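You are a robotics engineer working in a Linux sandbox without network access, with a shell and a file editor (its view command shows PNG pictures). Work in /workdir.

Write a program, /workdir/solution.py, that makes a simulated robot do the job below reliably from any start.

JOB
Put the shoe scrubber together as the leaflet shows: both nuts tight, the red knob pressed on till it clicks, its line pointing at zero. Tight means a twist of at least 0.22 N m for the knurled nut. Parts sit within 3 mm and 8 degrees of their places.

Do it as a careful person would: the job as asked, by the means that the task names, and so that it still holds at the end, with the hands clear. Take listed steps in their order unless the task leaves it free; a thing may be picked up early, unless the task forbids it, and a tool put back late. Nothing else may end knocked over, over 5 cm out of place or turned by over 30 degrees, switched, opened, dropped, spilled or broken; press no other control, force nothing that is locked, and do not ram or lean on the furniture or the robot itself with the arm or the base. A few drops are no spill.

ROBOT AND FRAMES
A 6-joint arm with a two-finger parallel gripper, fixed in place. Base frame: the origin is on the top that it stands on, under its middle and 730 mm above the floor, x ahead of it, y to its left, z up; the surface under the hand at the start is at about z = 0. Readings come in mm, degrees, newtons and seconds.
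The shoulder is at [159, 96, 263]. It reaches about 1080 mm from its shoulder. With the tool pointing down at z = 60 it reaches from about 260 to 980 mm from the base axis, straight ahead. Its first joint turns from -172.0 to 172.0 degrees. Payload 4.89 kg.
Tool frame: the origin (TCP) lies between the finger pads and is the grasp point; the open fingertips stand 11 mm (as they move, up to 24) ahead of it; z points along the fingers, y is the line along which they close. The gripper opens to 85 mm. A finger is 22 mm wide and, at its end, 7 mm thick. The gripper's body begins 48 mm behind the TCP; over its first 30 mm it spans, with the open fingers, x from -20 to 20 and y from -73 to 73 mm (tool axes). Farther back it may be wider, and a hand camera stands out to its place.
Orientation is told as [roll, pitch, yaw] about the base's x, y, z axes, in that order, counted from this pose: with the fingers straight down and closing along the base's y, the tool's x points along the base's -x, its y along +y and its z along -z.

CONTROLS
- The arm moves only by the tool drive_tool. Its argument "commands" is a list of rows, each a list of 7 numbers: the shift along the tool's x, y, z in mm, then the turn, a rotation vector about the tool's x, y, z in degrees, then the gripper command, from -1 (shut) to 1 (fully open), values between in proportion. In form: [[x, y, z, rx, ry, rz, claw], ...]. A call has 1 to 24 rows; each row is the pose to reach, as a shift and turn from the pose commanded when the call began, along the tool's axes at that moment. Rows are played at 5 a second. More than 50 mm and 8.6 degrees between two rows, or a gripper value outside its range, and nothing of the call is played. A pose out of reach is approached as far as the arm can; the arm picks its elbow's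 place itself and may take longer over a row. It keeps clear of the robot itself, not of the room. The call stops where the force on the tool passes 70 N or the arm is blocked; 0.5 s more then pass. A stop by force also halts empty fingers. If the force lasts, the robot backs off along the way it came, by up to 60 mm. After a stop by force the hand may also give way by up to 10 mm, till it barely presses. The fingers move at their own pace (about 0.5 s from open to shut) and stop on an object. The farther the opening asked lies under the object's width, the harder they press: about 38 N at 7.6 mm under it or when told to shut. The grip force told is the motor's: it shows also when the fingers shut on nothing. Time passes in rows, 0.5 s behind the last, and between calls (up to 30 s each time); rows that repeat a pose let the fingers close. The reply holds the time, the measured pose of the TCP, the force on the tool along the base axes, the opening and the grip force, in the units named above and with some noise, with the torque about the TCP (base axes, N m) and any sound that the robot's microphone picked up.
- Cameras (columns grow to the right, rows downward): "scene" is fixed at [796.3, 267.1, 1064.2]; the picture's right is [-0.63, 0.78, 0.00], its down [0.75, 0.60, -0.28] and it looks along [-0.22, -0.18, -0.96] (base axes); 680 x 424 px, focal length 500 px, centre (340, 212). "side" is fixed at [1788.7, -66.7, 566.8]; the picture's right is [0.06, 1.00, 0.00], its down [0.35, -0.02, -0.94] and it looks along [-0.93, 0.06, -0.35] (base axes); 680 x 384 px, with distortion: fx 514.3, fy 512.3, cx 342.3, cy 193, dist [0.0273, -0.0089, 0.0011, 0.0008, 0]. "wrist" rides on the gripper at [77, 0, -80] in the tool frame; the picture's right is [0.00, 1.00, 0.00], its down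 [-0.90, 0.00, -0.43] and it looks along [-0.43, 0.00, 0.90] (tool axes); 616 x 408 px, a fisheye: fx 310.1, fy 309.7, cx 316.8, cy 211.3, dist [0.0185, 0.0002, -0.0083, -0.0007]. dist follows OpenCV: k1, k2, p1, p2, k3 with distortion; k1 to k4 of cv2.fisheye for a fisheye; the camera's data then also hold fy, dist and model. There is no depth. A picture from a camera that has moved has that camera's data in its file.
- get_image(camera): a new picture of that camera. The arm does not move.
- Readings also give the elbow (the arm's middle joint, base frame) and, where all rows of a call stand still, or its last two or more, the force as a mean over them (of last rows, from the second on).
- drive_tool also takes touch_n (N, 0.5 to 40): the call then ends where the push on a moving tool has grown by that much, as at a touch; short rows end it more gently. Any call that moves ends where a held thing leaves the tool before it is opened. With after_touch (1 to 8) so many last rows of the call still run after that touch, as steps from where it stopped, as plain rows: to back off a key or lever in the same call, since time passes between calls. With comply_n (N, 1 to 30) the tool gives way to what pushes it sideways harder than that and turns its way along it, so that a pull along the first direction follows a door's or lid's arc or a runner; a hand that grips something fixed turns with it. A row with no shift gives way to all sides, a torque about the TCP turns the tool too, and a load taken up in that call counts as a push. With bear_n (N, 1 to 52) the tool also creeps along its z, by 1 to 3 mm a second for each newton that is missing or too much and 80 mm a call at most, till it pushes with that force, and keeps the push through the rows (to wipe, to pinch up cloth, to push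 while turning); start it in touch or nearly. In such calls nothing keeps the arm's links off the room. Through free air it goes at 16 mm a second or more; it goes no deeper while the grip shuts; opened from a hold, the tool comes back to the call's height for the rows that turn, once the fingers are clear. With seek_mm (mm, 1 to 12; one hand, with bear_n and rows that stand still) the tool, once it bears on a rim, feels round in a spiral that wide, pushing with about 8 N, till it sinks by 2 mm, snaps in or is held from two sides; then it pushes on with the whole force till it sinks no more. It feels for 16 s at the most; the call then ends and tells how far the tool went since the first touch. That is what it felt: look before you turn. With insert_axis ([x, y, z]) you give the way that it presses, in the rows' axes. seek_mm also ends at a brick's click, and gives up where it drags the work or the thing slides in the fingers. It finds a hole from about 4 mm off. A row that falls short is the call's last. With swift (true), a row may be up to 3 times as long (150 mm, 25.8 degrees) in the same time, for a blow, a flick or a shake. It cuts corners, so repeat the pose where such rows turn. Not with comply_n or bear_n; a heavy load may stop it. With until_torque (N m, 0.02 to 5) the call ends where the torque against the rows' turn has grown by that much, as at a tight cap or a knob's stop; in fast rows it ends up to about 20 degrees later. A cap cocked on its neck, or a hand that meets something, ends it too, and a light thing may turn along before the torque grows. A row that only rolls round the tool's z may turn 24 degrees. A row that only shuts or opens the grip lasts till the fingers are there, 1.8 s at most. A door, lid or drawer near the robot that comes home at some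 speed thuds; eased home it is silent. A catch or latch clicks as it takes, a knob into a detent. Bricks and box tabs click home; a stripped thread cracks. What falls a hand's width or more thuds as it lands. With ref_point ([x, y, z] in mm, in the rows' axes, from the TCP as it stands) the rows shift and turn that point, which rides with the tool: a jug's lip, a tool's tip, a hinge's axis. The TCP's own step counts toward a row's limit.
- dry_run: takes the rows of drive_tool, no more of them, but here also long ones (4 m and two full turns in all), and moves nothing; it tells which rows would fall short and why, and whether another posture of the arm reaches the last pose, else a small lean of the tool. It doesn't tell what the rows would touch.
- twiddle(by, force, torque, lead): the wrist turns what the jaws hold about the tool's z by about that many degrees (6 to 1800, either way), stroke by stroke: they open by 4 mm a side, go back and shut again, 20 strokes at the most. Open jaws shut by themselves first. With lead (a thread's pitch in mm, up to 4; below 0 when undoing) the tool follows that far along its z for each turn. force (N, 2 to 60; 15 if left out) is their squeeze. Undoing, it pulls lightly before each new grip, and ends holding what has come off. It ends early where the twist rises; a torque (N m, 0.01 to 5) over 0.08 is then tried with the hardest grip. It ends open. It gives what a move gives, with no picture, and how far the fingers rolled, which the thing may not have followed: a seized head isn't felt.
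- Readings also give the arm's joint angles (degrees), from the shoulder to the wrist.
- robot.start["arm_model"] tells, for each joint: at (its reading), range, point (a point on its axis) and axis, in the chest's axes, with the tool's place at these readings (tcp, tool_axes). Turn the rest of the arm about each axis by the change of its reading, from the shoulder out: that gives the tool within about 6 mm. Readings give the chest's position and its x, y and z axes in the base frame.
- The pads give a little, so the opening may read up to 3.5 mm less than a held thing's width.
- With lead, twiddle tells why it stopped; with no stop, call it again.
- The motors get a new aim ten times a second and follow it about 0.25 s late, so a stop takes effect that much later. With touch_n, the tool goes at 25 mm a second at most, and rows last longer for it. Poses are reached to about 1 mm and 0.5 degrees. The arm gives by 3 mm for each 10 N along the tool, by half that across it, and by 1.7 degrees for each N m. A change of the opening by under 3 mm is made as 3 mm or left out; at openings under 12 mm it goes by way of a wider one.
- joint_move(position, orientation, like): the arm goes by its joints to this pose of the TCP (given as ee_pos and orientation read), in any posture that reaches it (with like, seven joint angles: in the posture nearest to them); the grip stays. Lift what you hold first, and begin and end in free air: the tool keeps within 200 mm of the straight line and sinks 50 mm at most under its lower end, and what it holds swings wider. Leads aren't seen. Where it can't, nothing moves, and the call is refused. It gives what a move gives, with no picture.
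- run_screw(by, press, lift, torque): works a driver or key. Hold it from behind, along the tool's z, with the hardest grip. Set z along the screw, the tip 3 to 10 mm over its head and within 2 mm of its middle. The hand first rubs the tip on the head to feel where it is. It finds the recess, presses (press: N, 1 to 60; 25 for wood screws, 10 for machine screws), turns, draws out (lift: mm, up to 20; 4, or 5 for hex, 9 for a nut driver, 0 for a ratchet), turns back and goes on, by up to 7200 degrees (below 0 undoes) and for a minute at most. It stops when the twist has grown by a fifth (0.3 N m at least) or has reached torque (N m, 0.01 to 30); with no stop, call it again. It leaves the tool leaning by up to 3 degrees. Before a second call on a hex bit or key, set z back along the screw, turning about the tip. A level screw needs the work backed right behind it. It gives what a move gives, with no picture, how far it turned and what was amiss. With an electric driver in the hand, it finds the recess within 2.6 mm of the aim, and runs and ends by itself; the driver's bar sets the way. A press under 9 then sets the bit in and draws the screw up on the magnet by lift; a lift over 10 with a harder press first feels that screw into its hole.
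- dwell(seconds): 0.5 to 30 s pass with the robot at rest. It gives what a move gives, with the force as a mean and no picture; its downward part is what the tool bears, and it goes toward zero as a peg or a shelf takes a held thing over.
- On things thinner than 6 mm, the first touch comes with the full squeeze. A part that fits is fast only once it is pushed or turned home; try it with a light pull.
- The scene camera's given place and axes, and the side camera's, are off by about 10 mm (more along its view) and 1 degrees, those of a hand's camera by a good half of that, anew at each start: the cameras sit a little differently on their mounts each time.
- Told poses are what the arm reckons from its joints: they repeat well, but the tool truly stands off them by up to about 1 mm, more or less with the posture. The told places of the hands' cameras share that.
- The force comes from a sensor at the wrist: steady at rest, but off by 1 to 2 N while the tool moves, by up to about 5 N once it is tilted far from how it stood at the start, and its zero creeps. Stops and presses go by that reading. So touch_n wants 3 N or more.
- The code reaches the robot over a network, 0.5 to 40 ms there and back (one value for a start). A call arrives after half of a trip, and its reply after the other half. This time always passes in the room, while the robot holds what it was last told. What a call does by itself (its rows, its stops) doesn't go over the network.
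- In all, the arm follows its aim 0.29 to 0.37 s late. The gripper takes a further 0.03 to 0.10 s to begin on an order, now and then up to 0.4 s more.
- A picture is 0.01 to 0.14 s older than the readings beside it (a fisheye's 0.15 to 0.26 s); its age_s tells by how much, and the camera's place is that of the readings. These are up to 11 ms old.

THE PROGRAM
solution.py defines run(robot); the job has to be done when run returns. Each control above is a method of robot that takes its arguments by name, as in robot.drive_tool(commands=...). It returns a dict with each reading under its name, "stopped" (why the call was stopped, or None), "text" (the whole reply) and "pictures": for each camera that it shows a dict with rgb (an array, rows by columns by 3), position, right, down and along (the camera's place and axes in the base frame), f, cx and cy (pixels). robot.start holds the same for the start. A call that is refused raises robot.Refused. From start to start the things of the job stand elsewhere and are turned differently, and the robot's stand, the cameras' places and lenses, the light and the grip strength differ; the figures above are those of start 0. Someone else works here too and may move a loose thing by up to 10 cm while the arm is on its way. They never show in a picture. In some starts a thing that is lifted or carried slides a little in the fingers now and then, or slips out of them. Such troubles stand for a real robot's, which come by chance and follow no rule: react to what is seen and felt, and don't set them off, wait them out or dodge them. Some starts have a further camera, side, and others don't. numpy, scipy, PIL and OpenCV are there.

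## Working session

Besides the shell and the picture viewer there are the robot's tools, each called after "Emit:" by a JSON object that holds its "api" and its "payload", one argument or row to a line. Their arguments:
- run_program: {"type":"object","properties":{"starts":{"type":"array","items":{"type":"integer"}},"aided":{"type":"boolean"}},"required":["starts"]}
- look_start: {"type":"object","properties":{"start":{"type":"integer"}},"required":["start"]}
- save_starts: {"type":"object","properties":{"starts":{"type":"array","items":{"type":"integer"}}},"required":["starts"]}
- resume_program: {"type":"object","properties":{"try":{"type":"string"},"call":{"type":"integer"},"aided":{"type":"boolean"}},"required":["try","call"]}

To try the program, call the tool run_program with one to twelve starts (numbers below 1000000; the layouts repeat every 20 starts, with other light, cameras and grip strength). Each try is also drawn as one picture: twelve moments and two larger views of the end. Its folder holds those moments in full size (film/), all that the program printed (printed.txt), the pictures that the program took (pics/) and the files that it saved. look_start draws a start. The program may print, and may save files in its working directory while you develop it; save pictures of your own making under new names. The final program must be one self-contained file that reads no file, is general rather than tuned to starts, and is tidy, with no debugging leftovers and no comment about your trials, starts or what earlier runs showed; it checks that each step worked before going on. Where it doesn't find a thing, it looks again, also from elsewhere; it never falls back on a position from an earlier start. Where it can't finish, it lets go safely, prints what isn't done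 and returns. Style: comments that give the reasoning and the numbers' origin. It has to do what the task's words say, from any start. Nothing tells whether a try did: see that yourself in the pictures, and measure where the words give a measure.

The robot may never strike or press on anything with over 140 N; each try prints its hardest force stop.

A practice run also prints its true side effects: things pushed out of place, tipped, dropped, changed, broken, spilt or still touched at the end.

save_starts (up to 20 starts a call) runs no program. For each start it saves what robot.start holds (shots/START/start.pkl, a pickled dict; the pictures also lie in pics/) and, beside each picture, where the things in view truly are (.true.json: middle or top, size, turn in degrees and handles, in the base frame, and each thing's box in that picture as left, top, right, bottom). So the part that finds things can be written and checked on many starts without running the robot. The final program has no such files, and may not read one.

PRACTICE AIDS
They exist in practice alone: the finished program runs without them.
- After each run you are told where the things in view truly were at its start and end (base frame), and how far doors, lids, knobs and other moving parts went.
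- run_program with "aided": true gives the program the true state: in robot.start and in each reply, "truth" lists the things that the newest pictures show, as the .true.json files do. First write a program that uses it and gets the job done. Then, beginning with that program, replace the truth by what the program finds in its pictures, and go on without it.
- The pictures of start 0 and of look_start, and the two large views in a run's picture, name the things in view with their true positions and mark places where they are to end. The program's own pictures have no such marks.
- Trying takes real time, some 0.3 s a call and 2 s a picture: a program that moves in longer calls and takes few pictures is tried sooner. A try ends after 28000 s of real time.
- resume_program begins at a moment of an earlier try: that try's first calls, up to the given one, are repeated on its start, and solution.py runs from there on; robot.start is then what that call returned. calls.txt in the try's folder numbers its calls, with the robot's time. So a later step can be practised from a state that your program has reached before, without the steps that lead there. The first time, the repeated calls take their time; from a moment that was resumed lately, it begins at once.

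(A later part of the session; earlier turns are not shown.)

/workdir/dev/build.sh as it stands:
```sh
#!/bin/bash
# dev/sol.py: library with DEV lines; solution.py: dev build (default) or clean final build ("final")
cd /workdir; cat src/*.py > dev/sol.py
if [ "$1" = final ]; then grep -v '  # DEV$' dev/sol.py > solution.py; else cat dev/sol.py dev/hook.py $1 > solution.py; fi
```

```bash
cd /workdir; dev/build.sh final; wc -l solution.py; sed -n 1,520p solution.py
```

```text
2001 solution.py
"""Put the shoe scrubber together as its leaflet shows.

Order of the leaflet: seal collars, blue, yellow and white brush discs, knurled
nuts, splash guard, then speed knob and soap cup.

The hand camera is first calibrated against the arm's own motion. Every part is
then found by its colours, measured by fitting its edges, measured again in the
fingers, brought home by feel, and looked at in its place before the next step.

Lengths are in mm, angles in degrees, forces in N. A pose is a 4 x 4 matrix.
"""
from itertools import cycle, groupby, islice, product

import cv2
import numpy as np
from scipy.optimize import least_squares
from scipy.spatial.transform import Rotation

UP = np.array([0.0, 0.0, 1.0])


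# ------------------------------------------------------------------ geometry

def wrap(angle, period=360.0):
    return (angle + period / 2) % period - period / 2


def rot(axis, angle):
    return Rotation.from_euler(axis, angle, degrees=True).as_matrix()


def pose(position, matrix=None):
    result = np.eye(4)
    result[:3, 3] = position
    if matrix is not None:
        result[:3, :3] = matrix
    return result


def upright(x, y, z, yaw=0.0):
    return pose([x, y, z], rot('z', yaw))


def apply(frame, points):
    return np.asarray(points, float) @ frame[:3, :3].T + frame[:3, 3]


def inverse(frame):
    return pose(-frame[:3, :3].T @ frame[:3, 3], frame[:3, :3].T)


def yaw_of(frame):
    return np.degrees(np.arctan2(frame[1, 0] - frame[0, 1], frame[0, 0] + frame[1, 1]))


def tilt_of(frame):
    return np.degrees(np.arccos(np.clip(frame[2, 2], -1, 1)))


def heading(angle):
    return np.array([np.cos(np.radians(angle)), np.sin(np.radians(angle)), 0.0])


def apart(a, b):
    """Level distance between two points."""
    return float(np.hypot(a[0] - b[0], a[1] - b[1]))


def nudged(frame, step):
    """The frame shifted by step[:3] and turned by step[3:], along its own axes."""
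    return frame @ pose(step[:3], Rotation.from_rotvec(step[3:], degrees=True).as_matrix())


def difference(start, end):
    """The step for which nudged(start, step) is end."""
    change = inverse(start) @ end
    return np.r_[change[:3, 3], Rotation.from_matrix(change[:3, :3]).as_rotvec(degrees=True)]


# ------------------------------------------------------------------ pictures

class View:
    """A picture with its camera. The hand camera's also knows the tool's pose."""

    def __init__(self, picture, tool=None, opening=85.0, mount=np.zeros(6)):
        self.rgb = np.asarray(picture['rgb'], np.uint8)
        self.smooth = cv2.GaussianBlur(self.rgb.astype(np.float32), (0, 0), 0.7)
        self.focal = np.array([picture['f'], picture.get('fy', picture['f'])], float)
        self.centre = np.array([picture['cx'], picture['cy']], float)
        self.fisheye = picture.get('model') == 'fisheye'
        self.dist = np.asarray(picture.get('dist', np.zeros(4)), float)
        u, _, v = np.linalg.svd(np.stack([picture[k] for k in ('right', 'down', 'along')], 1))
        self.told = pose(picture['position'], u @ v)
        self.tool, self.screens = tool, finger_boxes(opening)
        self.remount(mount)

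    def remount(self, mount):
        self.frame = nudged(self.told, mount)
        self.eye = self.frame[:3, 3]

    def bend(self, angle):
        """Factor by which the fisheye stretches a ray's angle off the axis."""
        a2, k = angle * angle, self.dist
        return 1 + a2 * (k[0] + a2 * (k[1] + a2 * (k[2] + a2 * k[3])))

    def project(self, points):
        q = (np.asarray(points, float) - self.eye) @ self.frame[:3, :3]
        if self.fisheye:
            radius = np.hypot(q[..., 0], q[..., 1]) + 1e-9
            angle = np.minimum(np.arctan2(radius, q[..., 2]), 1.4)
            scale = angle * self.bend(angle) / radius
        else:
            scale = 1 / np.maximum(q[..., 2], 1e-3)
        return q[..., :2] * scale[..., None] * self.focal + self.centre

    def own_rays(self, pixels):
        m = (np.asarray(pixels, float) - self.centre) / self.focal
        radius = np.hypot(m[..., 0], m[..., 1]) + 1e-9
        angle = radius if self.fisheye else np.arctan(radius)
        if self.fisheye:
            for _ in range(6):
                angle = radius / self.bend(angle)
        return np.concatenate([m * (np.sin(angle) / radius)[..., None], np.cos(angle)[..., None]], -1)

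    def at_height(self, point, z):
        """Where the line of sight through a point meets the height z."""
        ray = np.asarray(point, float) - self.eye
        return self.eye + ray * ((z - self.eye[2]) / ray[..., 2])[..., None]

    def sees(self, points):
        """Which points lie in the picture and are not behind a screen, which is a box in the tool's axes."""
        points = np.asarray(points, float)
        uv = self.project(points)
        rows, columns = self.rgb.shape[:2]
        seen = (uv[..., 0] > 3) & (uv[..., 0] < columns - 4) & (uv[..., 1] > 3) & (uv[..., 1] < rows - 4)
        if self.fisheye:
            # The lens's image circle ends 1.06 rad off its axis.
            seen &= np.linalg.norm((uv - self.centre) / self.focal, axis=-1) < 1.03
        if self.tool is not None:
            to_tool = inverse(self.tool)
            eye, ends = apply(to_tool, self.eye), apply(to_tool, points)
            for low, high in self.screens:
                seen &= ~crosses_box(eye, ends, low, high)
        return seen

    def sample(self, uv):
        uv = np.asarray(uv, np.float32)
        return cv2.remap(self.smooth, uv[..., 0], uv[..., 1], cv2.INTER_CUBIC, borderMode=cv2.BORDER_REPLICATE)

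    def flatten(self, frame, half_x, half_y, cell):
        """The x-y plane of a frame as a map (rows along y), its seen cells and their points."""
        x, y = np.meshgrid(np.arange(-half_x, half_x + cell / 2, cell), np.arange(-half_y, half_y + cell / 2, cell))
        points = apply(frame, np.stack([x, y, 0 * x], -1))
        return self.sample(self.project(points)), self.sees(points), points


def tip_reach(opening):
    """How far the fingertips stand ahead of the TCP: they swing on 57 mm links, from 11 to 24 mm."""
    return np.sqrt(56.8 ** 2 - (opening / 2 - 5.4) ** 2) - 32.3


def finger_boxes(opening):
    """Boxes, in the tool's axes, around the pads, the knuckles and the palm."""
    tip, inner = tip_reach(opening), opening / 2
    boxes = [([-22, -75, -90], [22, 75, -46])]
    for side in (-1, 1):
        for x, y0, y1, z0, z1 in ((12, inner - 0.5, inner + 13, tip - 40, tip + 1.5),
                                  (21, inner - 9, inner + 36, -50, tip - 37)):
            boxes.append(([-x, min(side * y0, side * y1), z0], [x, max(side * y0, side * y1), z1]))
    return boxes


def crosses_box(eye, ends, low, high):
    """Whether the lines from eye to ends pass through an axis-parallel box."""
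    way = ends - eye
    way = np.where(np.abs(way) < 1e-9, 1e-9, way)
    a, b = (np.asarray(low) - eye) / way, (np.asarray(high) - eye) / way
    enter, leave = np.minimum(a, b).max(-1), np.maximum(a, b).min(-1)
    return (enter < leave) & (enter < 1) & (leave > 0)


def calibrate(views):
    """The hand camera's true seat (a step in its own axes) and the number of matches that agree with it.

    The arm's motion between pictures is known, so the two rays to any spot seen
    twice must meet; the seat is the one that makes them meet best.
    """
    sift = cv2.SIFT_create(1500, contrastThreshold=0.015, enable_precise_upscale=True)
    spots = []
    for view in views:
        view.remount(np.zeros(6))
        keys, looks = sift.detectAndCompute(cv2.cvtColor(view.smooth, cv2.COLOR_RGB2GRAY).astype(np.uint8), None)
        rays = view.own_rays(np.array([k.pt for k in keys]))
        clear = view.sees(apply(view.frame, rays * 300))
        spots.append((rays[clear], looks[clear]))
    first, second, rays_a, rays_b = [], [], [], []
    for i, one in enumerate(views):
        for j, other in enumerate(views[:i]):
            pairs = [(m.queryIdx, m.trainIdx) for m, n in cv2.BFMatcher().knnMatch(spots[i][1], spots[j][1], k=2)
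                     if m.distance < 0.75 * n.distance]
            if not pairs:
                continue
            a, b = spots[i][0][np.array(pairs)[:, 0]], spots[j][0][np.array(pairs)[:, 1]]
            p, q = closest_points(one.eye, a @ one.frame[:3, :3].T, other.eye, b @ other.frame[:3, :3].T)
            # True matches lie on the table's things, and miss by no more than the seat's error explains.
            ceiling = min(one.eye[2], other.eye[2]) - 60
            sound = (np.linalg.norm(p - q, axis=1) < 30) & (p[:, 2] > -60) & (p[:, 2] < ceiling)
            first += [i] * sound.sum()
            second += [j] * sound.sum()
            rays_a.append(a[sound])
            rays_b.append(b[sound])
    if len(first) < 60:
        return np.zeros(6), 0
    rays_a, rays_b = np.vstack(rays_a), np.vstack(rays_b)

    def misses(seat):
        frames = np.array([nudged(view.told, seat) for view in views])
        a = np.einsum('nij,nj->ni', frames[first, :3, :3], rays_a)
        b = np.einsum('nij,nj->ni', frames[second, :3, :3], rays_b)
        between = frames[second, :3, 3] - frames[first, :3, 3]
        across_a, across_b = np.cross(between, a), np.cross(between, b)
        return views[0].focal[0] * (across_a * b).sum(1) / np.sqrt((across_a ** 2 + across_b ** 2).sum(1))

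    # The seat is off by about 5 mm and 0.6 degrees; that weak pull settles what the views leave open.
    pull = 0.3 / np.array([5, 5, 5, 0.6, 0.6, 0.6])
    seat = np.zeros(6)
    for pixels in (4, 1, 0.5):
        seat = least_squares(lambda s: np.r_[misses(s), s * pull], seat, loss='cauchy', f_scale=pixels).x
    return seat, int((np.abs(misses(seat)) < 0.8).sum())


def closest_points(start_a, rays_a, start_b, rays_b):
    between = start_b - start_a
    cos = (rays_a * rays_b).sum(-1)
    along_a, along_b = rays_a @ between, rays_b @ between
    sin2 = 1 - cos * cos + 1e-9
    return (start_a + rays_a * ((along_a - cos * along_b) / sin2)[..., None],
            start_b + rays_b * ((cos * along_a - along_b) / sin2)[..., None])


# ------------------------------------------------------------------ fitting edges
# An edge model is a table with one row a sample: point (3), direction along the
# edge (3), direction out of the surface (3) and what is expected across it.

# Inside is darker, brighter, redder, bluer or just different; a bright line; a dark dot.
DARK, BRIGHT, REDDER, BLUER, ANY, LINE, DOT = range(7)


def edge_rows(points, along, out, kind):
    points = np.atleast_2d(np.asarray(points, float))
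    return np.hstack([points, np.broadcast_to(along, points.shape), np.broadcast_to(out, points.shape),
                      np.full((len(points), 1), kind)])


def circle(radius, z, kind, count=36, at=(0, 0), hole=False):
    angle = (np.arange(count) + 0.5) * 2 * np.pi / count
    out = np.stack([np.cos(angle), np.sin(angle), 0 * angle], 1)
    return edge_rows(out * radius + [at[0], at[1], z], np.cross(UP, out), -out if hole else out, kind)


def line(start, end, out, kind, count):
    start, end = np.array(start, float), np.array(end, float)
    share = (np.arange(count)[:, None] + 0.5) / count
    return edge_rows(start + (end - start) * share, (end - start) / np.linalg.norm(end - start), out, kind)


def rectangle(x0, x1, y0, y1, z, kind, counts, inset=0.0, hole=False):
    s = -1 if hole else 1
    return np.vstack([line([x0 + inset, y0, z], [x1 - inset, y0, z], [0, -s, 0], kind, counts[0]),
                      line([x0 + inset, y1, z], [x1 - inset, y1, z], [0, s, 0], kind, counts[0]),
                      line([x0, y0 + inset, z], [x0, y1 - inset, z], [-s, 0, 0], kind, counts[1]),
                      line([x1, y0 + inset, z], [x1, y1 - inset, z], [s, 0, 0], kind, counts[1])])


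def facing(edges, eye):
    """Whether the wall under each sample is turned toward the eye."""
    return ((eye - edges[:, :3]) * edges[:, 6:9]).sum(1) > 0


def outline(edges, foot, eye):
    """Outline of a wall whose top edge is given: its foot where the wall is seen, else its top."""
    edges = edges.copy()
    edges[facing(edges, eye), 2] = foot
    return edges


def hidden_by_drum(points, eye, at, radius, z0, z1):
    """Whether an upright cylinder stands between the eye and the points."""
    way = points - eye
    drop = np.minimum(way[:, 2], -1e-6)
    enter, leave = np.clip((z1 - eye[2]) / drop, 0, 1), np.clip((z0 - eye[2]) / drop, 0, 1)
    level = way[:, :2]
    share = np.clip(level @ (np.asarray(at) - eye[:2]) / ((level ** 2).sum(1) + 1e-9), enter, leave)
    return (leave > enter) & (np.linalg.norm(eye[:2] + level * share[:, None] - at, axis=1) < radius)


def edge_profiles(view, frame, edges, reach):
    """Strength of each sample's edge at half-pixel steps across it."""
    points = apply(frame, edges[:, :3])
    uv = view.project(points)
    along = view.project(points + 0.5 * edges[:, 3:6] @ frame[:3, :3].T) - uv
    along /= np.linalg.norm(along, axis=1, keepdims=True) + 1e-9
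    across = np.stack([-along[:, 1], along[:, 0]], 1)
    out = view.project(points + 0.5 * edges[:, 6:9] @ frame[:3, :3].T) - uv
    across *= np.where((across * out).sum(1) < 0, -1, 1)[:, None]
    steps = np.arange(-2 * int(reach) - 5, 2 * int(reach) + 6) / 2
    row = uv[:, None] + across[:, None] * steps[:, None]
    colour = sum(view.sample(row + side * along[:, None]) for side in (-1, 0, 1)) / 3
    # The logarithm makes an edge on a black part count like one on a white part.
    level = np.log(np.maximum(colour, 0) + 25)
    gain = 1 / (colour.mean((1, 2), keepdims=True) + 25)
    slope = (colour[:, 5:-3] - colour[:, 3:-5]) * gain
    grey = slope.mean(2)
    ridge = (level[:, 4:-4] - (level[:, :-8] + level[:, 8:]) / 2).mean(2)
    red = slope[..., 1:].mean(2) - slope[..., 0]
    blue = slope[..., 0] - slope[..., 2]
    kind = edges[:, 9, None]
    strength = np.select([kind == DARK, kind == BRIGHT, kind == REDDER, kind == BLUER, kind == LINE, kind == DOT],
                         [grey, -grey, red, blue, ridge, -ridge], np.sqrt((slope ** 2).mean(2)))
    return uv, across, steps[4:-4], strength


def find_edges(view, frame, edges, reach):
    """For each sample: the pixel of the edge near it, the direction across, and its strength."""
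    uv, across, steps, strength = edge_profiles(view, frame, edges, reach)
    middle = strength[:, 1:-1]
    peaks = (middle >= strength[:, :-2]) & (middle > strength[:, 2:])
    merit = np.where(peaks, middle, 0) * np.exp(-0.7 * (steps[1:-1] / reach) ** 2)
    best = merit.argmax(1)
    n = np.arange(len(uv))
    before, top, after = strength[n, best], strength[n, best + 1], strength[n, best + 2]
    shift = np.clip(0.5 * (before - after) / np.minimum(before - 2 * top + after, -1e-9), -0.5, 0.5)
    uv = uv + across * (steps[best + 1] + shift / 2)[:, None]
    # Through the lens's blur, a side that is burnt out to white spills over the edge by most of a pixel.
    inner, outer = (ramp(view.sample(uv[:, None] + side * across[:, None]), 244, 251).mean(2) for side in (-2.5, 2.5))
    return uv + 0.8 * across * (outer - inner), across, np.where(merit[n, best] > 0, top, 0)


class Fit:
    """A fitted pose, the share of the model's edges found on it and how many were in sight."""

    def __init__(self, frame, share, count):
        self.frame, self.share, self.count = frame, share, count
        self.at, self.yaw = frame[:3, 3], yaw_of(frame)


def fit_edges(views, model, frame, leeway, reaches=(4, 3, 2, 2)):
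    """Move a model's frame till its edges lie on those of the pictures.

    model(eye) gives the edges seen from a point of its frame. leeway tells how
    far the frame may plausibly move in each of its six ways; reaches tells, round
    by round, within how many pixels the edges are looked for.
    """
    anchor = frame
    stiffness = 1 / np.maximum(np.asarray(leeway, float), 1e-3)
    share, count = 0.0, 0
    for reach in reaches:
        found = []
        for view in views:
            edges = model(apply(inverse(frame), view.eye))
            edges = edges[view.sees(apply(frame, edges[:, :3]))]
            if len(edges):
                found.append((view, edges[:, :3], *find_edges(view, frame, edges, reach)))
        if not found:
            return Fit(frame, 0.0, 0)
        strength = np.concatenate([f[4] for f in found])

        def misses(trial):
            return np.concatenate([((view.project(apply(trial, points)) - uv) * across).sum(1)
                                   for view, points, uv, across, _ in found])

        for _ in range(3):
            miss = misses(frame)
            slopes = np.stack([misses(nudged(frame, 0.01 * way)) - miss for way in np.eye(6)], 1) / 0.01
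            # Neighbouring samples err alike, so each counts as good to a pixel only.
            weight = np.clip(strength / 0.06, 0, 1) ** 2 / (1 + (miss / (0.3 * reach)) ** 2) ** 2
            normal = slopes.T @ (slopes * weight[:, None]) + np.diag(stiffness ** 2)
            pull = slopes.T @ (miss * weight) + stiffness ** 2 * difference(anchor, frame)
            frame = nudged(frame, -np.linalg.solve(normal, pull))
        # Grain makes peaks of about 0.015; a true edge stands out from that.
        share, count = float(np.mean((np.abs(misses(frame)) < 0.9) & (strength > 0.025))), len(strength)
    return Fit(frame, share, count)


def edges_as_seen(view, model, frame):
    """A fitted model's edges, moved onto those of the picture. From this close, no model is exact to a pixel."""
    edges = model(apply(inverse(frame), view.eye))
    edges = edges[view.sees(apply(frame, edges[:, :3]))]
    uv, across, strength = find_edges(view, frame, edges, 2)
    here = view.project(apply(frame, edges[:, :3]))
    millimetre_out = view.project(apply(frame, edges[:, :3] + edges[:, 6:9])) - here
    edges[:, :3] += edges[:, 6:9] * (((uv - here) * across).sum(1) / (millimetre_out * across).sum(1))[:, None]
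    return edges[strength > 0.04]


def square_turn(views, frame):
    """By how much a square hole is turned from a frame's axes: the commonest direction of its edges.

    Both edges of its chamfer run alike, so it does not matter which of them catches the light.
    """
    angles, weights = [], []
    for view in views:
        rgb, seen, points = view.flatten(frame, 12, 12, 0.25)
        level = cv2.GaussianBlur(np.log(np.maximum(rgb, 0) + 25), (0, 0), 2.5)
        along_y, along_x = np.gradient(level, axis=(0, 1))
        near_hole = seen & (np.linalg.norm(points - frame[:3, 3], axis=-1) < 10.5)
        doubled = ((along_x + 1j * along_y) ** 2).sum(-1)[near_hole]
        angles.append(np.degrees(np.angle(doubled)) / 2)
        weights.append(np.abs(doubled))
    turns = np.arange(-45, 45, 0.25)
    votes, _ = np.histogram(wrap(np.concatenate(angles), 90), np.r_[turns, 45] - 0.125, weights=np.concatenate(weights))
    return turns[(np.exp(-0.5 * (wrap(turns[:, None] - turns, 90) / 5) ** 2) @ votes).argmax()]


def line_turn(view, frame):
    """By how much the knob's white line is turned from a frame's y: the way to the pale spots on its red face."""
    rgb, _, points = view.flatten(frame, 13, 13, 0.25)
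    spots = apply(inverse(frame), points) @ [1, 1j, 0]
    face = np.abs(spots) < 12
    pale = rgb[face][:, 1:].sum(1) / (rgb[face][:, 0] + 8)
    red, white = np.percentile(pale, [50, 99])
    return wrap(np.degrees(np.angle(ramp(pale, (red + white) / 2, white + 0.01) @ spots[face])) - 90)

# ------------------------------------------------------------------ the scrubber's shapes
# Measured on the parts. The base's frame lies on the table under its middle, x toward
# the teal panel, y toward the guard's channel. A part's frame lies in the middle of its top.

BASE_HALF, PANEL_Z, DECK_Z = (160.0, 85.0), 57.5, 58.0
SPINDLES = ((-100.0, -14.0), (30.0, -14.0))
SPINDLE_HALF, SHOULDER_Z, SPINDLE_TOP = 6.0, 146.0, 164.0
RING, RING_TOP = (124.0, 42.0), 70.0
CHANNEL, CHANNEL_TOP = (-35.0, 62.0), 74.0
KNOB_PIN, KNOB_PIN_TOP, KNOB_TOP = (124.0, -40.0), 70.0, 80.0
NUT_TOP, THREAD_PITCH, NUT_TURNS = 172.0, 1.25, 6
GUARD_HALF, GUARD_HEIGHT = 99.5, 110.0
HUB, NUT_CAP = 15.0, 8.0  # radii of a collar's or disc's hub and of a nut's red cap


def base_edges(eye, stacks):
    """Edges of the base that stay in sight when its spindles are stacked to these heights."""
    pin = np.array([*KNOB_PIN, PANEL_Z])
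    drain = [[-35.2 + 6 * i, -58 + 6 * j, DECK_Z] for i in (-1, 0, 1) for j in (-1, 0, 1)]
    parts = [outline(circle(25.5, RING_TOP, DARK, 40, RING), PANEL_Z, eye),
             outline(circle(21.3, RING_TOP - 1.5, DARK, 40, RING, hole=True), PANEL_Z, eye),
             outline(rectangle(-140.3, 70.3, 54.5, 69.4, CHANNEL_TOP, DARK, (30, 4), 2), DECK_Z, eye),
             outline(circle(7.8, 59.0, ANY, 16, KNOB_PIN), PANEL_Z, eye),
             edge_rows(drain, [1, 0, 0], [0, 1, 0], DOT), edge_rows(drain, [0, 1, 0], [1, 0, 0], DOT),
             line(pin + [0, 18.5, 0], pin + [0, 21.5, 0], [1, 0, 0], LINE, 3)]
    for (x, y), top in zip(SPINDLES, stacks):
        for i, j in ((1, 1), (1, -1), (-1, 1), (-1, -1)):
            corner = np.array([x + i * SPINDLE_HALF, y + j * SPINDLE_HALF])
            if top < 130 and ((eye[:2] - corner) * [i, j] > 0).any():
                count = int(140 - top) // 6 + 2
                parts.append(line([*corner, top + 4], [*corner, SHOULDER_Z - 5], [i, -j, 0], ANY, count))
    edges = np.vstack(parts)
    hidden = np.zeros(len(edges), bool)
    for at, top in zip(SPINDLES, stacks):
        off_spindle = np.linalg.norm(edges[:, :2] - at, axis=1) > 12
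        hidden |= off_spindle & hidden_by_drum(edges[:, :3], eye, at, 10, DECK_Z, SPINDLE_TOP + 8)
        if top > DECK_Z:
            hidden |= hidden_by_drum(edges[:, :3], eye, at, 44 if top > 80 else 27, DECK_Z, top - 2)
    return edges[~hidden]


def square_hole(half, kind):
    return rectangle(-half, half, -half, half, 0, kind, (8, 8), 1.0, hole=True)


def collar_edges(eye):
    flange = outline(circle(24.8, -13.2, DARK, 36), -14.3, eye)
    return np.vstack([square_hole(6.9, ANY), circle(14.4, 0, ANY, 24),
                      flange[~hidden_by_drum(flange[:, :3], eye, (0, 0), HUB + 1, -13, 0)]])


def disc_edges(eye):
    core = circle(22, -13, BRIGHT, 20)
    return np.vstack([square_hole(6.5, BRIGHT), circle(HUB, 0, ANY, 28),
                      core[~hidden_by_drum(core[:, :3], eye, (0, 0), HUB + 1, -13, 0)]])


def nut_edges(eye):
    return np.vstack([circle(NUT_CAP, 0, REDDER, 32), circle(15, -0.5, ANY, 20)])


def knob_edges(eye):
    """The knob's white line runs from its middle toward its y."""
    rim, face = circle(15.4, -1.5, REDDER, 40), circle(14.1, 0, ANY, 32)
    round_edges = np.vstack([rim[~facing(rim, eye)], face[facing(face, eye)]])
    return np.vstack([round_edges[(round_edges[:, 1] < 0) | (np.abs(round_edges[:, 0]) > 3)],
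                      line([-1.3, 3.5, 0], [-1.3, 14, 0], [-1, 0, 0], BRIGHT, 10),
                      line([1.3, 3.5, 0], [1.3, 14, 0], [1, 0, 0], BRIGHT, 10),
                      line([-0.6, 2.2, 0], [0.6, 2.2, 0], [0, -1, 0], BRIGHT, 2)])


def cup_edges(eye):
    return np.vstack([circle(20.8, -0.7, ANY, 40), circle(18.4, -0.7, BRIGHT, 40, hole=True)])


def guard_edges(eye):
    """The guard's top runs along its x. A side that is turned to the eye shows the face below instead."""
    top = rectangle(-GUARD_HALF, GUARD_HALF, -1.9, 1.9, 0, BLUER, (30, 4), 0.8)
    ends = [line([x, 0, -8], [x, 0, -85], [np.sign(x), 0, 0], BLUER, 8) for x in (-GUARD_HALF, GUARD_HALF)]
    steep = abs(eye[1]) < 0.25 * eye[2]
    top = top[steep | ~facing(top, eye)]
    return top if abs(eye[1]) < 20 else np.vstack([top, *ends])


# ------------------------------------------------------------------ finding things by their colours

def ramp(value, low, high):
    return np.clip((value - low) / (high - low), 0, 1)


# How much a pixel is of each colour, from u = log(red / green) and v = log(green / blue), which do not
# change with the brightness. As (u, v), blue is (-0.45, -0.6), teal (-0.45, -0.07), yellow (0.2, 1.2),
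# the cup's orange (0.4, 0.3) to (0.9, 1) and red (0.9, 0).
WOOD, PADS = (0.21, 0.27), (0.06, 0.05)
TINTS = {'blue': lambda u, v: ramp(-v, 0.2, 0.38) * ramp(-u, 0.05, 0.2),
         'teal': lambda u, v: ramp(-u, 0.13, 0.27) * ramp(v - 0.4 * u, -0.04, 0.03),
         'yellow': lambda u, v: ramp(v, 0.5, 0.8) * ramp(u, 0.46, 0.36),
```

```bash
cd /workdir; sed -n 520,980p solution.py
```

```text
         'yellow': lambda u, v: ramp(v, 0.5, 0.8) * ramp(u, 0.46, 0.36),
         'warm': lambda u, v: ramp(u, 0.25, 0.34),
         'red': lambda u, v: ramp(u, 0.33, 0.55) * ramp(v, 0.36, 0.24),
         'grey': lambda u, v: ramp(np.hypot(u, v), 0.26, 0.14),
         'wood': lambda u, v: ramp(u, 0.08, 0.16) * ramp(v, 0.08, 0.16),
         'cool': lambda u, v: np.clip(-u - v, 0, 0.3)}


def colour_cast(view):
    """The shift in (u, v) that camera and light add, up to 0.2. It shows on the open pads, or else on the wood."""
    if view.tool is None:
        rgb, share, known = view.smooth.reshape(-1, 3), 90, WOOD
    else:
        faces = list(product(np.linspace(-8, 8, 5), (-42.5, 42.5), np.linspace(-22, 7, 12)))
        rgb, share, known = view.sample(view.project(apply(view.tool, faces))[None])[0], 50, PADS
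    return np.percentile(-np.diff(np.log(np.maximum(rgb, 0) + 8)), share, axis=0) - known


class Chart:
    """A view's colours, laid out on level planes around a point. Heights count from that point's."""

    def __init__(self, view, centre, reach, cell=2.5, cast=(0.0, 0.0)):
        self.view, self.centre, self.reach, self.cell = view, np.asarray(centre, float), reach, cell
        self.cast, self.planes = cast, {}

    def layer(self, tint, z):
        """A tint, or the logarithm of the 'light', on a plane, and which of its cells are seen."""
        if z not in self.planes:
            rgb, seen, _ = self.view.flatten(pose(self.centre + z * UP), self.reach, self.reach, self.cell)
            self.planes[z] = cv2.split(np.log(np.maximum(rgb, 0) + 8)), seen
        (red, green, blue), seen = self.planes[z]
        # Overexposure clips the red channel first, which leaves a red thing pink with under half of its u.
        u, v = red - green - self.cast[0], green - blue - self.cast[1]
        pink = ramp(red, np.log(240), np.log(256)) * ramp(v, 0.15, 0.08)
        values = (red + green + blue) / 3 if tint == 'light' else TINTS[tint](u * (1 + 1.5 * pink), v)
        return values, seen.astype(np.float32)

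    def points(self, rows, columns, z):
        return self.centre + np.stack([columns, rows, 0 * rows], -1) * self.cell + [-self.reach, -self.reach, z]

    def mean(self, tint, z, kernel, power=1, needed=0.8):
        """Mean of a tint under a kernel, for each place of it; NaN where too little is seen."""
        values, seen = self.layer(tint, z)
        kernel = kernel.astype(np.float32) / kernel.sum()
        total, share = (cv2.filter2D(layer, -1, kernel, borderType=cv2.BORDER_CONSTANT)
                        for layer in (values ** power * seen, seen))
        return total / np.where(share > needed, share, np.nan)

    def offsets(self, reach):
        steps = np.arange(-int(reach / self.cell), int(reach / self.cell) + 1) * self.cell
        return np.meshgrid(steps, steps)

    def ring(self, tint, z, inner, outer, power=1):
        radius = np.hypot(*self.offsets(outer))
        return self.mean(tint, z, (radius >= inner) & (radius <= outer), power, 0.5 if inner > 15 else 0.8)

    def unevenness(self, z, inner, outer):
        variance = self.ring('light', z, inner, outer, 2) - self.ring('light', z, inner, outer) ** 2
        return np.sqrt(np.maximum(variance, 0))

    def peaks(self, score, z, least):
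        """(score, point) of the local bests, best first."""
        score = np.nan_to_num(score).astype(np.float32)
        best = (score >= cv2.dilate(score, np.ones((int(50 / self.cell) | 1,) * 2))) & (score > least)
        return sorted(zip(score[best].tolist(), self.points(*np.nonzero(best), z)), key=lambda peak: -peak[0])


# Each score is a product of conditions, and near 1 where the part stands.

def coloured_disc_score(tint):
    def score(chart):
        return (chart.ring(tint, 26, 9, 19) * ramp(chart.ring(tint, 14, 25, 38), 0.1, 1)
                * (1 - chart.ring(tint, 8, 47, 56)))
    return score


def white_disc_score(chart):
    """A bright core with a dark hole, among grey bristles."""
    core = chart.ring('light', 24, 10, 18)
    return (np.tanh((core - chart.ring('light', 14, 27, 38) - chart.unevenness(14, 27, 38) / 2).clip(0) / 0.2)
            * np.tanh((core - chart.ring('light', 30, 0, 5)).clip(0) / 0.25)
            * chart.ring('grey', 24, 0, 20) * ramp(chart.ring('grey', 14, 25, 36), 0.2, 0.7)
            * ramp(chart.unevenness(24, 10, 18), 0.45, 0.15))


def collar_score(chart):
    """A dark patch, as dark toward its rim as within, on an even ground."""
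    ground = chart.ring('light', 2, 30, 37) - chart.unevenness(2, 30, 37) / 2
    patch = np.maximum(chart.ring('light', 6, 17, 23), chart.ring('light', 14, 0, 14))
    return (np.tanh((ground - patch).clip(0) / 0.25) * chart.ring('grey', 10, 0, 21)
            * ramp(chart.ring('red', 24, 0, 14), 0.08, 0.01) * ramp(chart.unevenness(10, 8, 21), 0.45, 0.2))


def nut_score(chart):
    """A red cap on a dark body."""
    body = chart.ring('light', 22, 11, 15.5)
    return (ramp(chart.ring('red', 24, 0, 6), 0.05, 1) * ramp(chart.ring('red', 24, 11.5, 16), 0.5, 0)
            * np.tanh((chart.ring('light', 2, 27, 34) - body).clip(0) / 0.3))


def knob_score(chart):
    return ramp(chart.ring('red', 22, 0, 14), 0.4, 0.95) * ramp(chart.ring('red', 12, 24, 32), 0.5, 0)


def cup_score(chart):
    """A warm patch that takes in both the cup's mouth and its foot; the knob is too small for that."""
    return (ramp(chart.ring('warm', 48, 0, 21), 0.4, 0.95) * ramp(chart.ring('warm', 4, 0, 19), 0.4, 0.95)
            * (1 - chart.ring('warm', 26, 36, 44)))


def search_base(view, centre, reach):
    """(score, frame) of the base: a teal panel and a teal rim around a deck that is not teal."""
    chart = Chart(view, [*centre[:2], 0], reach, 5.0)
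    teal, seen = chart.layer('teal', PANEL_Z)
    east, north = chart.offsets(230)
    best = (0.0, upright(*centre[:2], 0))
    for yaw in range(0, 360, 4):
        cos, sin, _ = heading(yaw)
        x, y = east * cos + north * sin, north * cos - east * sin
        beyond = np.maximum(np.abs(x) - BASE_HALF[0], np.abs(y) - BASE_HALF[1])
        zones = ((0.6, (beyond < -3) & (x > 84)), (0.4, (beyond < 0) & (beyond > -9) & (x < 84)),
                 (-0.8, (beyond < -16) & (x < 68)), (-0.4, (beyond > 15) & (beyond < 40)))
        kernel = sum(weight * zone / zone.sum() for weight, zone in zones).astype(np.float32)
        score = cv2.filter2D(teal * seen, -1, kernel, borderType=cv2.BORDER_CONSTANT)
        cell = np.unravel_index(score.argmax(), score.shape)
        if score[cell] > best[0]:
            best = (float(score[cell]), upright(*chart.points(*cell, 0), yaw))
    return best


def search_guard(charts, z):
    """Likely (score, frame) of the guard's top: lines as long as it, bluer in each chart than what lies beyond."""
    first = charts[0]
    east, north = first.offsets(first.reach)
    layers = []
    for chart in charts:
        # The base and the blue discs are bluish too, but far more so than the clear guard.
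        foreign = np.maximum(chart.layer('teal', z)[0], chart.layer('blue', z)[0])
        layers.append(np.dstack([*chart.layer('cool', z), cv2.dilate(cv2.blur(foreign, (3, 3)), np.ones((7, 7)))]))
    along = np.arange(-50, 51) * first.cell
    kernel = (np.abs(along) < GUARD_HALF) * first.cell / (2 * GUARD_HALF)
    kernel -= (np.abs(along) > GUARD_HALF + 3) * kernel.max()
    lines = []
    for yaw in range(180):
        frame = upright(*(first.centre + z * UP), yaw)
        cos, sin, _ = heading(yaw)
        where = [((offset + first.reach) / first.cell).astype(np.float32)
                 for offset in (east * cos - north * sin, east * sin + north * cos)]
        contrasts = []
        for chart, layer in zip(charts, layers):
            cool, seen, foreign = cv2.split(cv2.remap(layer, *where, cv2.INTER_LINEAR))
            far_side = north > apply(inverse(frame), chart.view.eye)[1]
            beyond = np.where(far_side, np.roll(cool, -3, 0), np.roll(cool, 3, 0))
            contrast = np.tanh((cool - beyond).clip(0) / 0.08) * ramp(foreign, 0.9, 0.6)
            contrasts.append(np.where(seen > 0.99, contrast, 0.3))
        score = cv2.filter2D(np.min(contrasts, 0), -1, kernel[None], borderType=cv2.BORDER_CONSTANT)
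        lines += [(float(score[cell]), frame @ upright(east[cell], north[cell], 0))
                  for cell in enumerate(score.argmax(1)) if score[cell] > 0.45]
    distinct = []
    for score, frame in sorted(lines, key=lambda found: -found[0]):
        steps = [np.abs(difference(other, frame)) for _, other in distinct]
        if len(distinct) < 6 and all(step[1] > 12 or 12 < step[5] < 168 for step in steps):
            distinct.append((score, frame))
    return distinct


# ------------------------------------------------------------------ the arm

FINGERS_DOWN = np.diag([-1.0, 1.0, -1.0])
TRAVEL_Z = 235.0  # TCP height at which a hanging disc passes 20 mm over the nuts
# From the robot's arm_model: first axis, shoulder height, the two links, the wrist's
# offsets across and along the arm's plane, and the length from the wrist to the TCP.
AXIS = np.array([60.0, 0.0, 0.0])
SHOULDER_HEIGHT, UPPER_ARM, FOREARM = 263.0, 425.0, 392.0
WRIST_ACROSS, WRIST_ALONG, HAND = 133.8, 100.0, 242.0
# The elbow's range of 2 to 164 degrees as a distance from the shoulder, the nearest that the
# wrist may come to the arm's column, and the last joint's range, each with a little to spare.
SPAN, NEAREST_WRIST, LAST_JOINT = (155.0, 808.0), 195.0, 172.0
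# With the first joint turned farther right than this, the arm comes close to the mast on the robot's stand.
MAST_AT = -113.0
# A wall may stand close behind the robot, so the elbow swings back hardly beyond the
# shoulder's housing, unless the work itself lies too near for that.
ELBOW_ROOM = 40.0
# Close to the column, the robot keeps these corners of the hand camera and of the gripper out of its shoulder.
SHOULDER_RADIUS = 72.0
HAND_CORNERS = [[x, side * y, z] for side in (-1, 1)
                for x, y, z in ((100, 40, -62), (100, 40, -110), (0, 92, -30), (0, 92, -80))]


def hand_pose(position, yaw, lean=0.0):
    """Fingers down; the camera sits opposite to heading(yaw). A positive lean lowers the camera's side."""
    return pose(position, rot('z', yaw) @ FINGERS_DOWN @ rot('y', -lean))


class Posture:
    """How the arm stands for a tool pose: its first and last joint, and where wrist and elbow are."""

    def __init__(self, tool):
        wrist = tool[:3, 3] - HAND * tool[:3, 2]
        radius = max(apart(wrist, AXIS), WRIST_ACROSS + 1)
        self.first = bearing_of(wrist) - np.degrees(np.arcsin(WRIST_ACROSS / radius))
        ahead, across = heading(self.first), heading(self.first + 90)
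        # The wrist's middle link is square to the fingers and lies in the arm's plane.
        link = (tool[:3, 2] @ ahead) * UP - tool[2, 2] * ahead
        link /= np.linalg.norm(link)
        self.last = np.degrees(np.arctan2(link @ tool[:3, 1], -link @ tool[:3, 0]))
        shoulder = AXIS + SHOULDER_HEIGHT * UP
        forearm_end = wrist - WRIST_ALONG * link - WRIST_ACROSS * across - shoulder
        span = np.linalg.norm(forearm_end)
        bend = np.arccos(min((UPPER_ARM ** 2 + span ** 2 - FOREARM ** 2) / (2 * UPPER_ARM * span), 1))
        self.elbow_back = -UPPER_ARM * np.cos(np.arctan2(forearm_end[2], forearm_end @ ahead) + bend)
        corners = apply(tool, HAND_CORNERS) - shoulder
        shoulder_gap = np.hypot(corners @ ahead, corners[:, 2]).min() - SHOULDER_RADIUS
        # How far the arm is from being too stretched or too folded, and from any limit at all.
        self.outward = SPAN[1] - span
        self.inward = min(span - SPAN[0], radius - NEAREST_WRIST, shoulder_gap)
        self.spare = min(self.outward, self.inward, LAST_JOINT - abs(self.last), self.first - MAST_AT)


def bearing_of(point):
    return np.degrees(np.arctan2(point[1], point[0] - AXIS[0]))


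def facing_yaw(point):
    """The hand's yaw with the last joint in the middle of its range."""
    return Posture(hand_pose(point, 0)).first


def reachable(tool):
    return Posture(tool).spare >= 0


def within_reach(tool, elbow_room=np.inf):
    """The pose, drawn toward or away from the arm's column as far as the elbow needs."""
    tool = tool.copy()
    for _ in range(150):
        arm = Posture(tool)
        if arm.outward < 5:
            tool[:3, 3] -= heading(arm.first) * min(6 - arm.outward, 20)
        elif arm.inward < 3 or arm.elbow_back > elbow_room:
            tool[:3, 3] += 2 * heading(bearing_of(tool[:3, 3] - HAND * tool[:3, 2]))
        else:
            break
    return tool


def raised(frame, height):
    return pose(frame[:3, 3] + height * UP, frame[:3, :3])


def at_height(frame, z):
    return raised(frame, z - frame[2, 3])


def swung(tool, angle):
    """The pose after a turn of the first joint alone."""
    return upright(*AXIS, angle) @ pose(-AXIS) @ tool


def backed(tool, distance):
    return nudged(tool, [0, 0, -distance, 0, 0, 0])


def between(start, end, share):
    """A pose part of the way. A long way is an arc about the column, which keeps the arm from folding up."""
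    def angles(tool):
        # The yaw is counted so that it never winds past the last joint's ends.
        result, arm = Rotation.from_matrix(tool[:3, :3] @ FINGERS_DOWN).as_euler('ZYX', degrees=True), Posture(tool)
        result[0] = arm.first - arm.last + wrap(result[0] - arm.first + arm.last)
        return result

    def mix(measure):
        return measure(start) + (measure(end) - measure(start)) * share

    at, matrix = mix(lambda tool: tool[:3, 3]), rot('ZYX', mix(angles)) @ FINGERS_DOWN
    if apart(start[:3, 3], end[:3, 3]) < 80:
        # Above the work there is room to swerve, where a turn would swing the hand into the shoulder.
        return within_reach(pose(at, matrix)) if at[2] > TRAVEL_Z - 15 else pose(at, matrix)
    bearing, radius = mix(lambda tool: np.array([bearing_of(tool[:3, 3]), apart(tool[:3, 3], AXIS)]))
    return within_reach(pose(AXIS + radius * heading(bearing) + at[2] * UP, matrix))


def route(waypoints, step):
    """Poses along the legs, about a step apart and within a row's limits of 50 mm and 8.6 degrees."""
    poses = []
    for start, end in zip(waypoints, waypoints[1:]):
        whole = difference(start, end)
        count = int(max(np.linalg.norm(whole[:3]) / step, np.linalg.norm(whole[3:]) / 7.5)) + 1
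        while True:
            leg = [start, *[between(start, end, share) for share in np.arange(1, count) / count], end]
            sizes = np.linalg.norm(np.reshape([difference(p, q) for p, q in zip(leg, leg[1:])], (-1, 2, 3)), axis=2)
            if count > 90 or (sizes < [48, 8.4]).all():
                break
            count += count // 6 + 1
        poses += leg[1:]
    return poses


def hand_points(opening):
    """Points all over the pads, knuckles, body and camera, in the tool's axes."""
    tip, inner = tip_reach(opening), opening / 2
    boxes = [([-11, inner, tip - 37], [11, inner + 9, tip]), ([-11, -inner - 9, tip - 37], [11, -inner, tip]),
             ([-20, inner - 5, -78], [20, inner + 31, tip - 37]), ([-20, -inner - 31, -78], [20, 5 - inner, tip - 37]),
             ([-20, -45, -78], [20, 45, -48]), ([-42, -45, -140], [42, 45, -78]), ([30, -40, -110], [100, 40, -62])]
    grids = [np.meshgrid(*[np.linspace(a, b, int((b - a) / 14) + 2) for a, b in zip(low, high)]) for low, high in boxes]
    return np.vstack([np.stack(grid, -1).reshape(-1, 3) for grid in grids])


class Block:
    """Room taken from the table up to a height: a rectangle about a frame, widened by a radius."""

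    def __init__(self, frame, top, radius=0.0, half=(0.0, 0.0)):
        self.to_own, self.top = inverse(upright(*frame[:2, 3], 0, yaw_of(frame))), top
        self.radius, self.half = radius, np.array(half)

    def distance(self, points):
        beside = np.maximum(np.abs(apply(self.to_own, points)[..., :2]) - self.half, 0)
        level, above = np.linalg.norm(beside, axis=-1) - self.radius, points[..., 2] - self.top
        return np.where((level > 0) & (above > 0), np.hypot(level, above), np.maximum(level, above))


def clearance(tool, points, blocks):
    """Least distance of points in the tool's axes from the blocks, as far as it is under 50 mm."""
    points = apply(tool, points)
    reach = np.linalg.norm(points[:, :2] - tool[:2, 3], axis=1).max() + 50
    near = [block for block in blocks if block.distance(tool[:3, 3] * [1, 1, 0]) < reach]
    return min([50, *[block.distance(points).min() for block in near]])


class Trouble(Exception):
    """A step went wrong in a way that another attempt may mend."""


class Arm:
    """The robot's controls, with rows worked out from the measured pose."""

    def __init__(self, robot):
        self.robot = robot
        self.claw = 1.0
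        self.mount = np.zeros(6)
        self.gripped = None  # the opening on the part that is held
        self.heard = ''
        self.longest_step = 40.0
        self.read(robot.start)

    def read(self, reply):
        self.tool = pose(reply['ee_pos'], rot('xyz', reply['orientation']) @ FINGERS_DOWN)
        self.at = self.tool[:3, 3]
        self.opening = reply['width']
        self.force = np.array(reply.get('mean force', reply['force']), float)
        self.twist = reply['wrist_torque'][2]
        self.last_joint = reply['joint angles'][-1]
        self.stopped = reply['stopped']
        self.heard += str(reply.get('heard', ''))
        if self.gripped is not None and self.opening < max(self.gripped - 8, 1.5):
            self.gripped = None
            raise Trouble('the part slipped out of the fingers')

    def rows(self, poses):
        return [[*map(float, difference(self.tool, p)), self.claw] for p in poses]

    def play(self, poses, **options):
        self.read(self.robot.drive_tool(commands=self.rows(poses), **options))

    def move(self, *waypoints, step=40.0, hold=0, **options):
        """Go through the poses and rest for some rows; false if something stopped the hand."""
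        poses = route([self.tool, *waypoints], min(step, self.longest_step))
        while poses:
            # 20 rows turn less than a half circle, and leave room for the resting rows.
            batch, poses = poses[:20], poses[20:]
            self.play(batch + batch[-1:] * (0 if poses else hold), **options)
            if self.stopped:
                return False
        return True

    def travel(self, *waypoints, step=40.0, hold=3):
        """Go through free air. Where the arm is held up, it goes a little way back as it came."""
        start, target = self.tool, waypoints[-1]
        free = self.move(*waypoints, step=step, hold=hold)
        # Having borne a load, the arm may stand some millimetres beside its aim.
        if free and 3 < np.linalg.norm(self.at - target[:3, 3]) < 25:
            free = self.move(target, step=10, hold=hold)
        if not free:
            # Something unseen stands about, so from now on the arm goes at 50 mm a second at most.
            self.longest_step = 10.0
        if not free or np.linalg.norm(self.at - target[:3, 3]) > 8:
            way = [start, *route([start, *waypoints], 40)]
            here = max(np.argmin([np.linalg.norm(difference(self.tool, tool)) for tool in way]), 1)
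            self.move(*way[max(here - 3, 0):here][::-1], step=20)
            raise Trouble('the arm was held up on its way')

    def turned_over(self):
        """Whether the wrist is in the other of its two postures, in which the last joint is half a turn off."""
        return abs(Posture(self.tool).last - self.last_joint) > 90

    def change_posture(self, at):
        """Go by the joints to a point, with the fingers down and the wrist as Posture takes it to be."""
        first = float(facing_yaw(at))
        self.read(self.robot.joint_move(position=at.tolist(), orientation=[0, 0, first],
                                        like=[first, 0, 0, 90, 90, 90, 0]))

    def can_follow(self, waypoints):
        """Asks the robot, which also knows its own stand."""
        poses = [self.tool]
        for start, end in zip([self.tool, *waypoints], waypoints):
            leg = route([start, end], 40)
            poses += leg[::-max(len(leg) // 4, 1)][::-1]
        return 'fall short' not in self.robot.dry_run(commands=self.rows(poses[1:][-24:]))['text']

    def settle(self, target):
        """Close the gap left by a long move; false if it stays. The motors aim in steps of 1.1 mm and 0.5 degrees."""
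        for _ in range(3):
            gap = difference(self.tool, target)
            if apart(self.at, target[:3, 3]) < 0.7 and abs(gap[2]) < 1 and np.abs(gap[3:]).max() < 0.45:
                break
            self.move(target, hold=2)
        return np.abs(difference(self.tool, target)[:3]).max() < 2

    def aim_opening(self, width):
        self.claw = float(np.clip(width / 42.5 - 1, -1, 1))

    def set_opening(self, width):
        self.aim_opening(width)
        self.play([self.tool] * 4)

    def grip(self, width):
        """Shut the fingers on a thing of this width. The pads give, so the opening may read 3.5 mm less."""
        self.set_opening(0)
        if not max(width - 4, 1.5) < self.opening < width + 2.5:
            raise Trouble(f'the fingers shut to {self.opening} mm instead of {width}')
        self.gripped = self.opening

    def release(self, width):
        self.gripped = None
        self.aim_opening(width)
        # A pressing arm is sprung by about 1 mm for each 2 N, which would else stay in its aim.
        self.play([raised(self.tool, max(self.force[2] - 6, 0) / 2)] * 4)

    def twiddle(self, angle, torque, lead):
        """Spin a nut with a light squeeze, and return how far the fingers rolled."""
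        reply = self.robot.twiddle(by=angle, force=15, torque=torque, lead=lead)
        self.read(reply)
        self.aim_opening(self.opening)
        return abs(reply.get('fingers rolled', 0.0))

    def look_at_scene(self):
        return View(self.robot.get_image(camera='scene')['pictures']['scene'])

    def look(self):
        picture = self.robot.get_image(camera='wrist')['pictures']['wrist']
        return View(picture, self.tool, self.opening, self.mount)


# ------------------------------------------------------------------ what stands where

LEAFLET_TOP = 265.0  # the tallest thing on the table
SURVEY_Z = LEAFLET_TOP + 65  # the shut fingertips pass 40 mm over it
TRAY_RIM = 12.0
GUARD_SAG = 40.0  # how much lower the guard hangs if it slides to the fingertips and swings by 8 degrees
```

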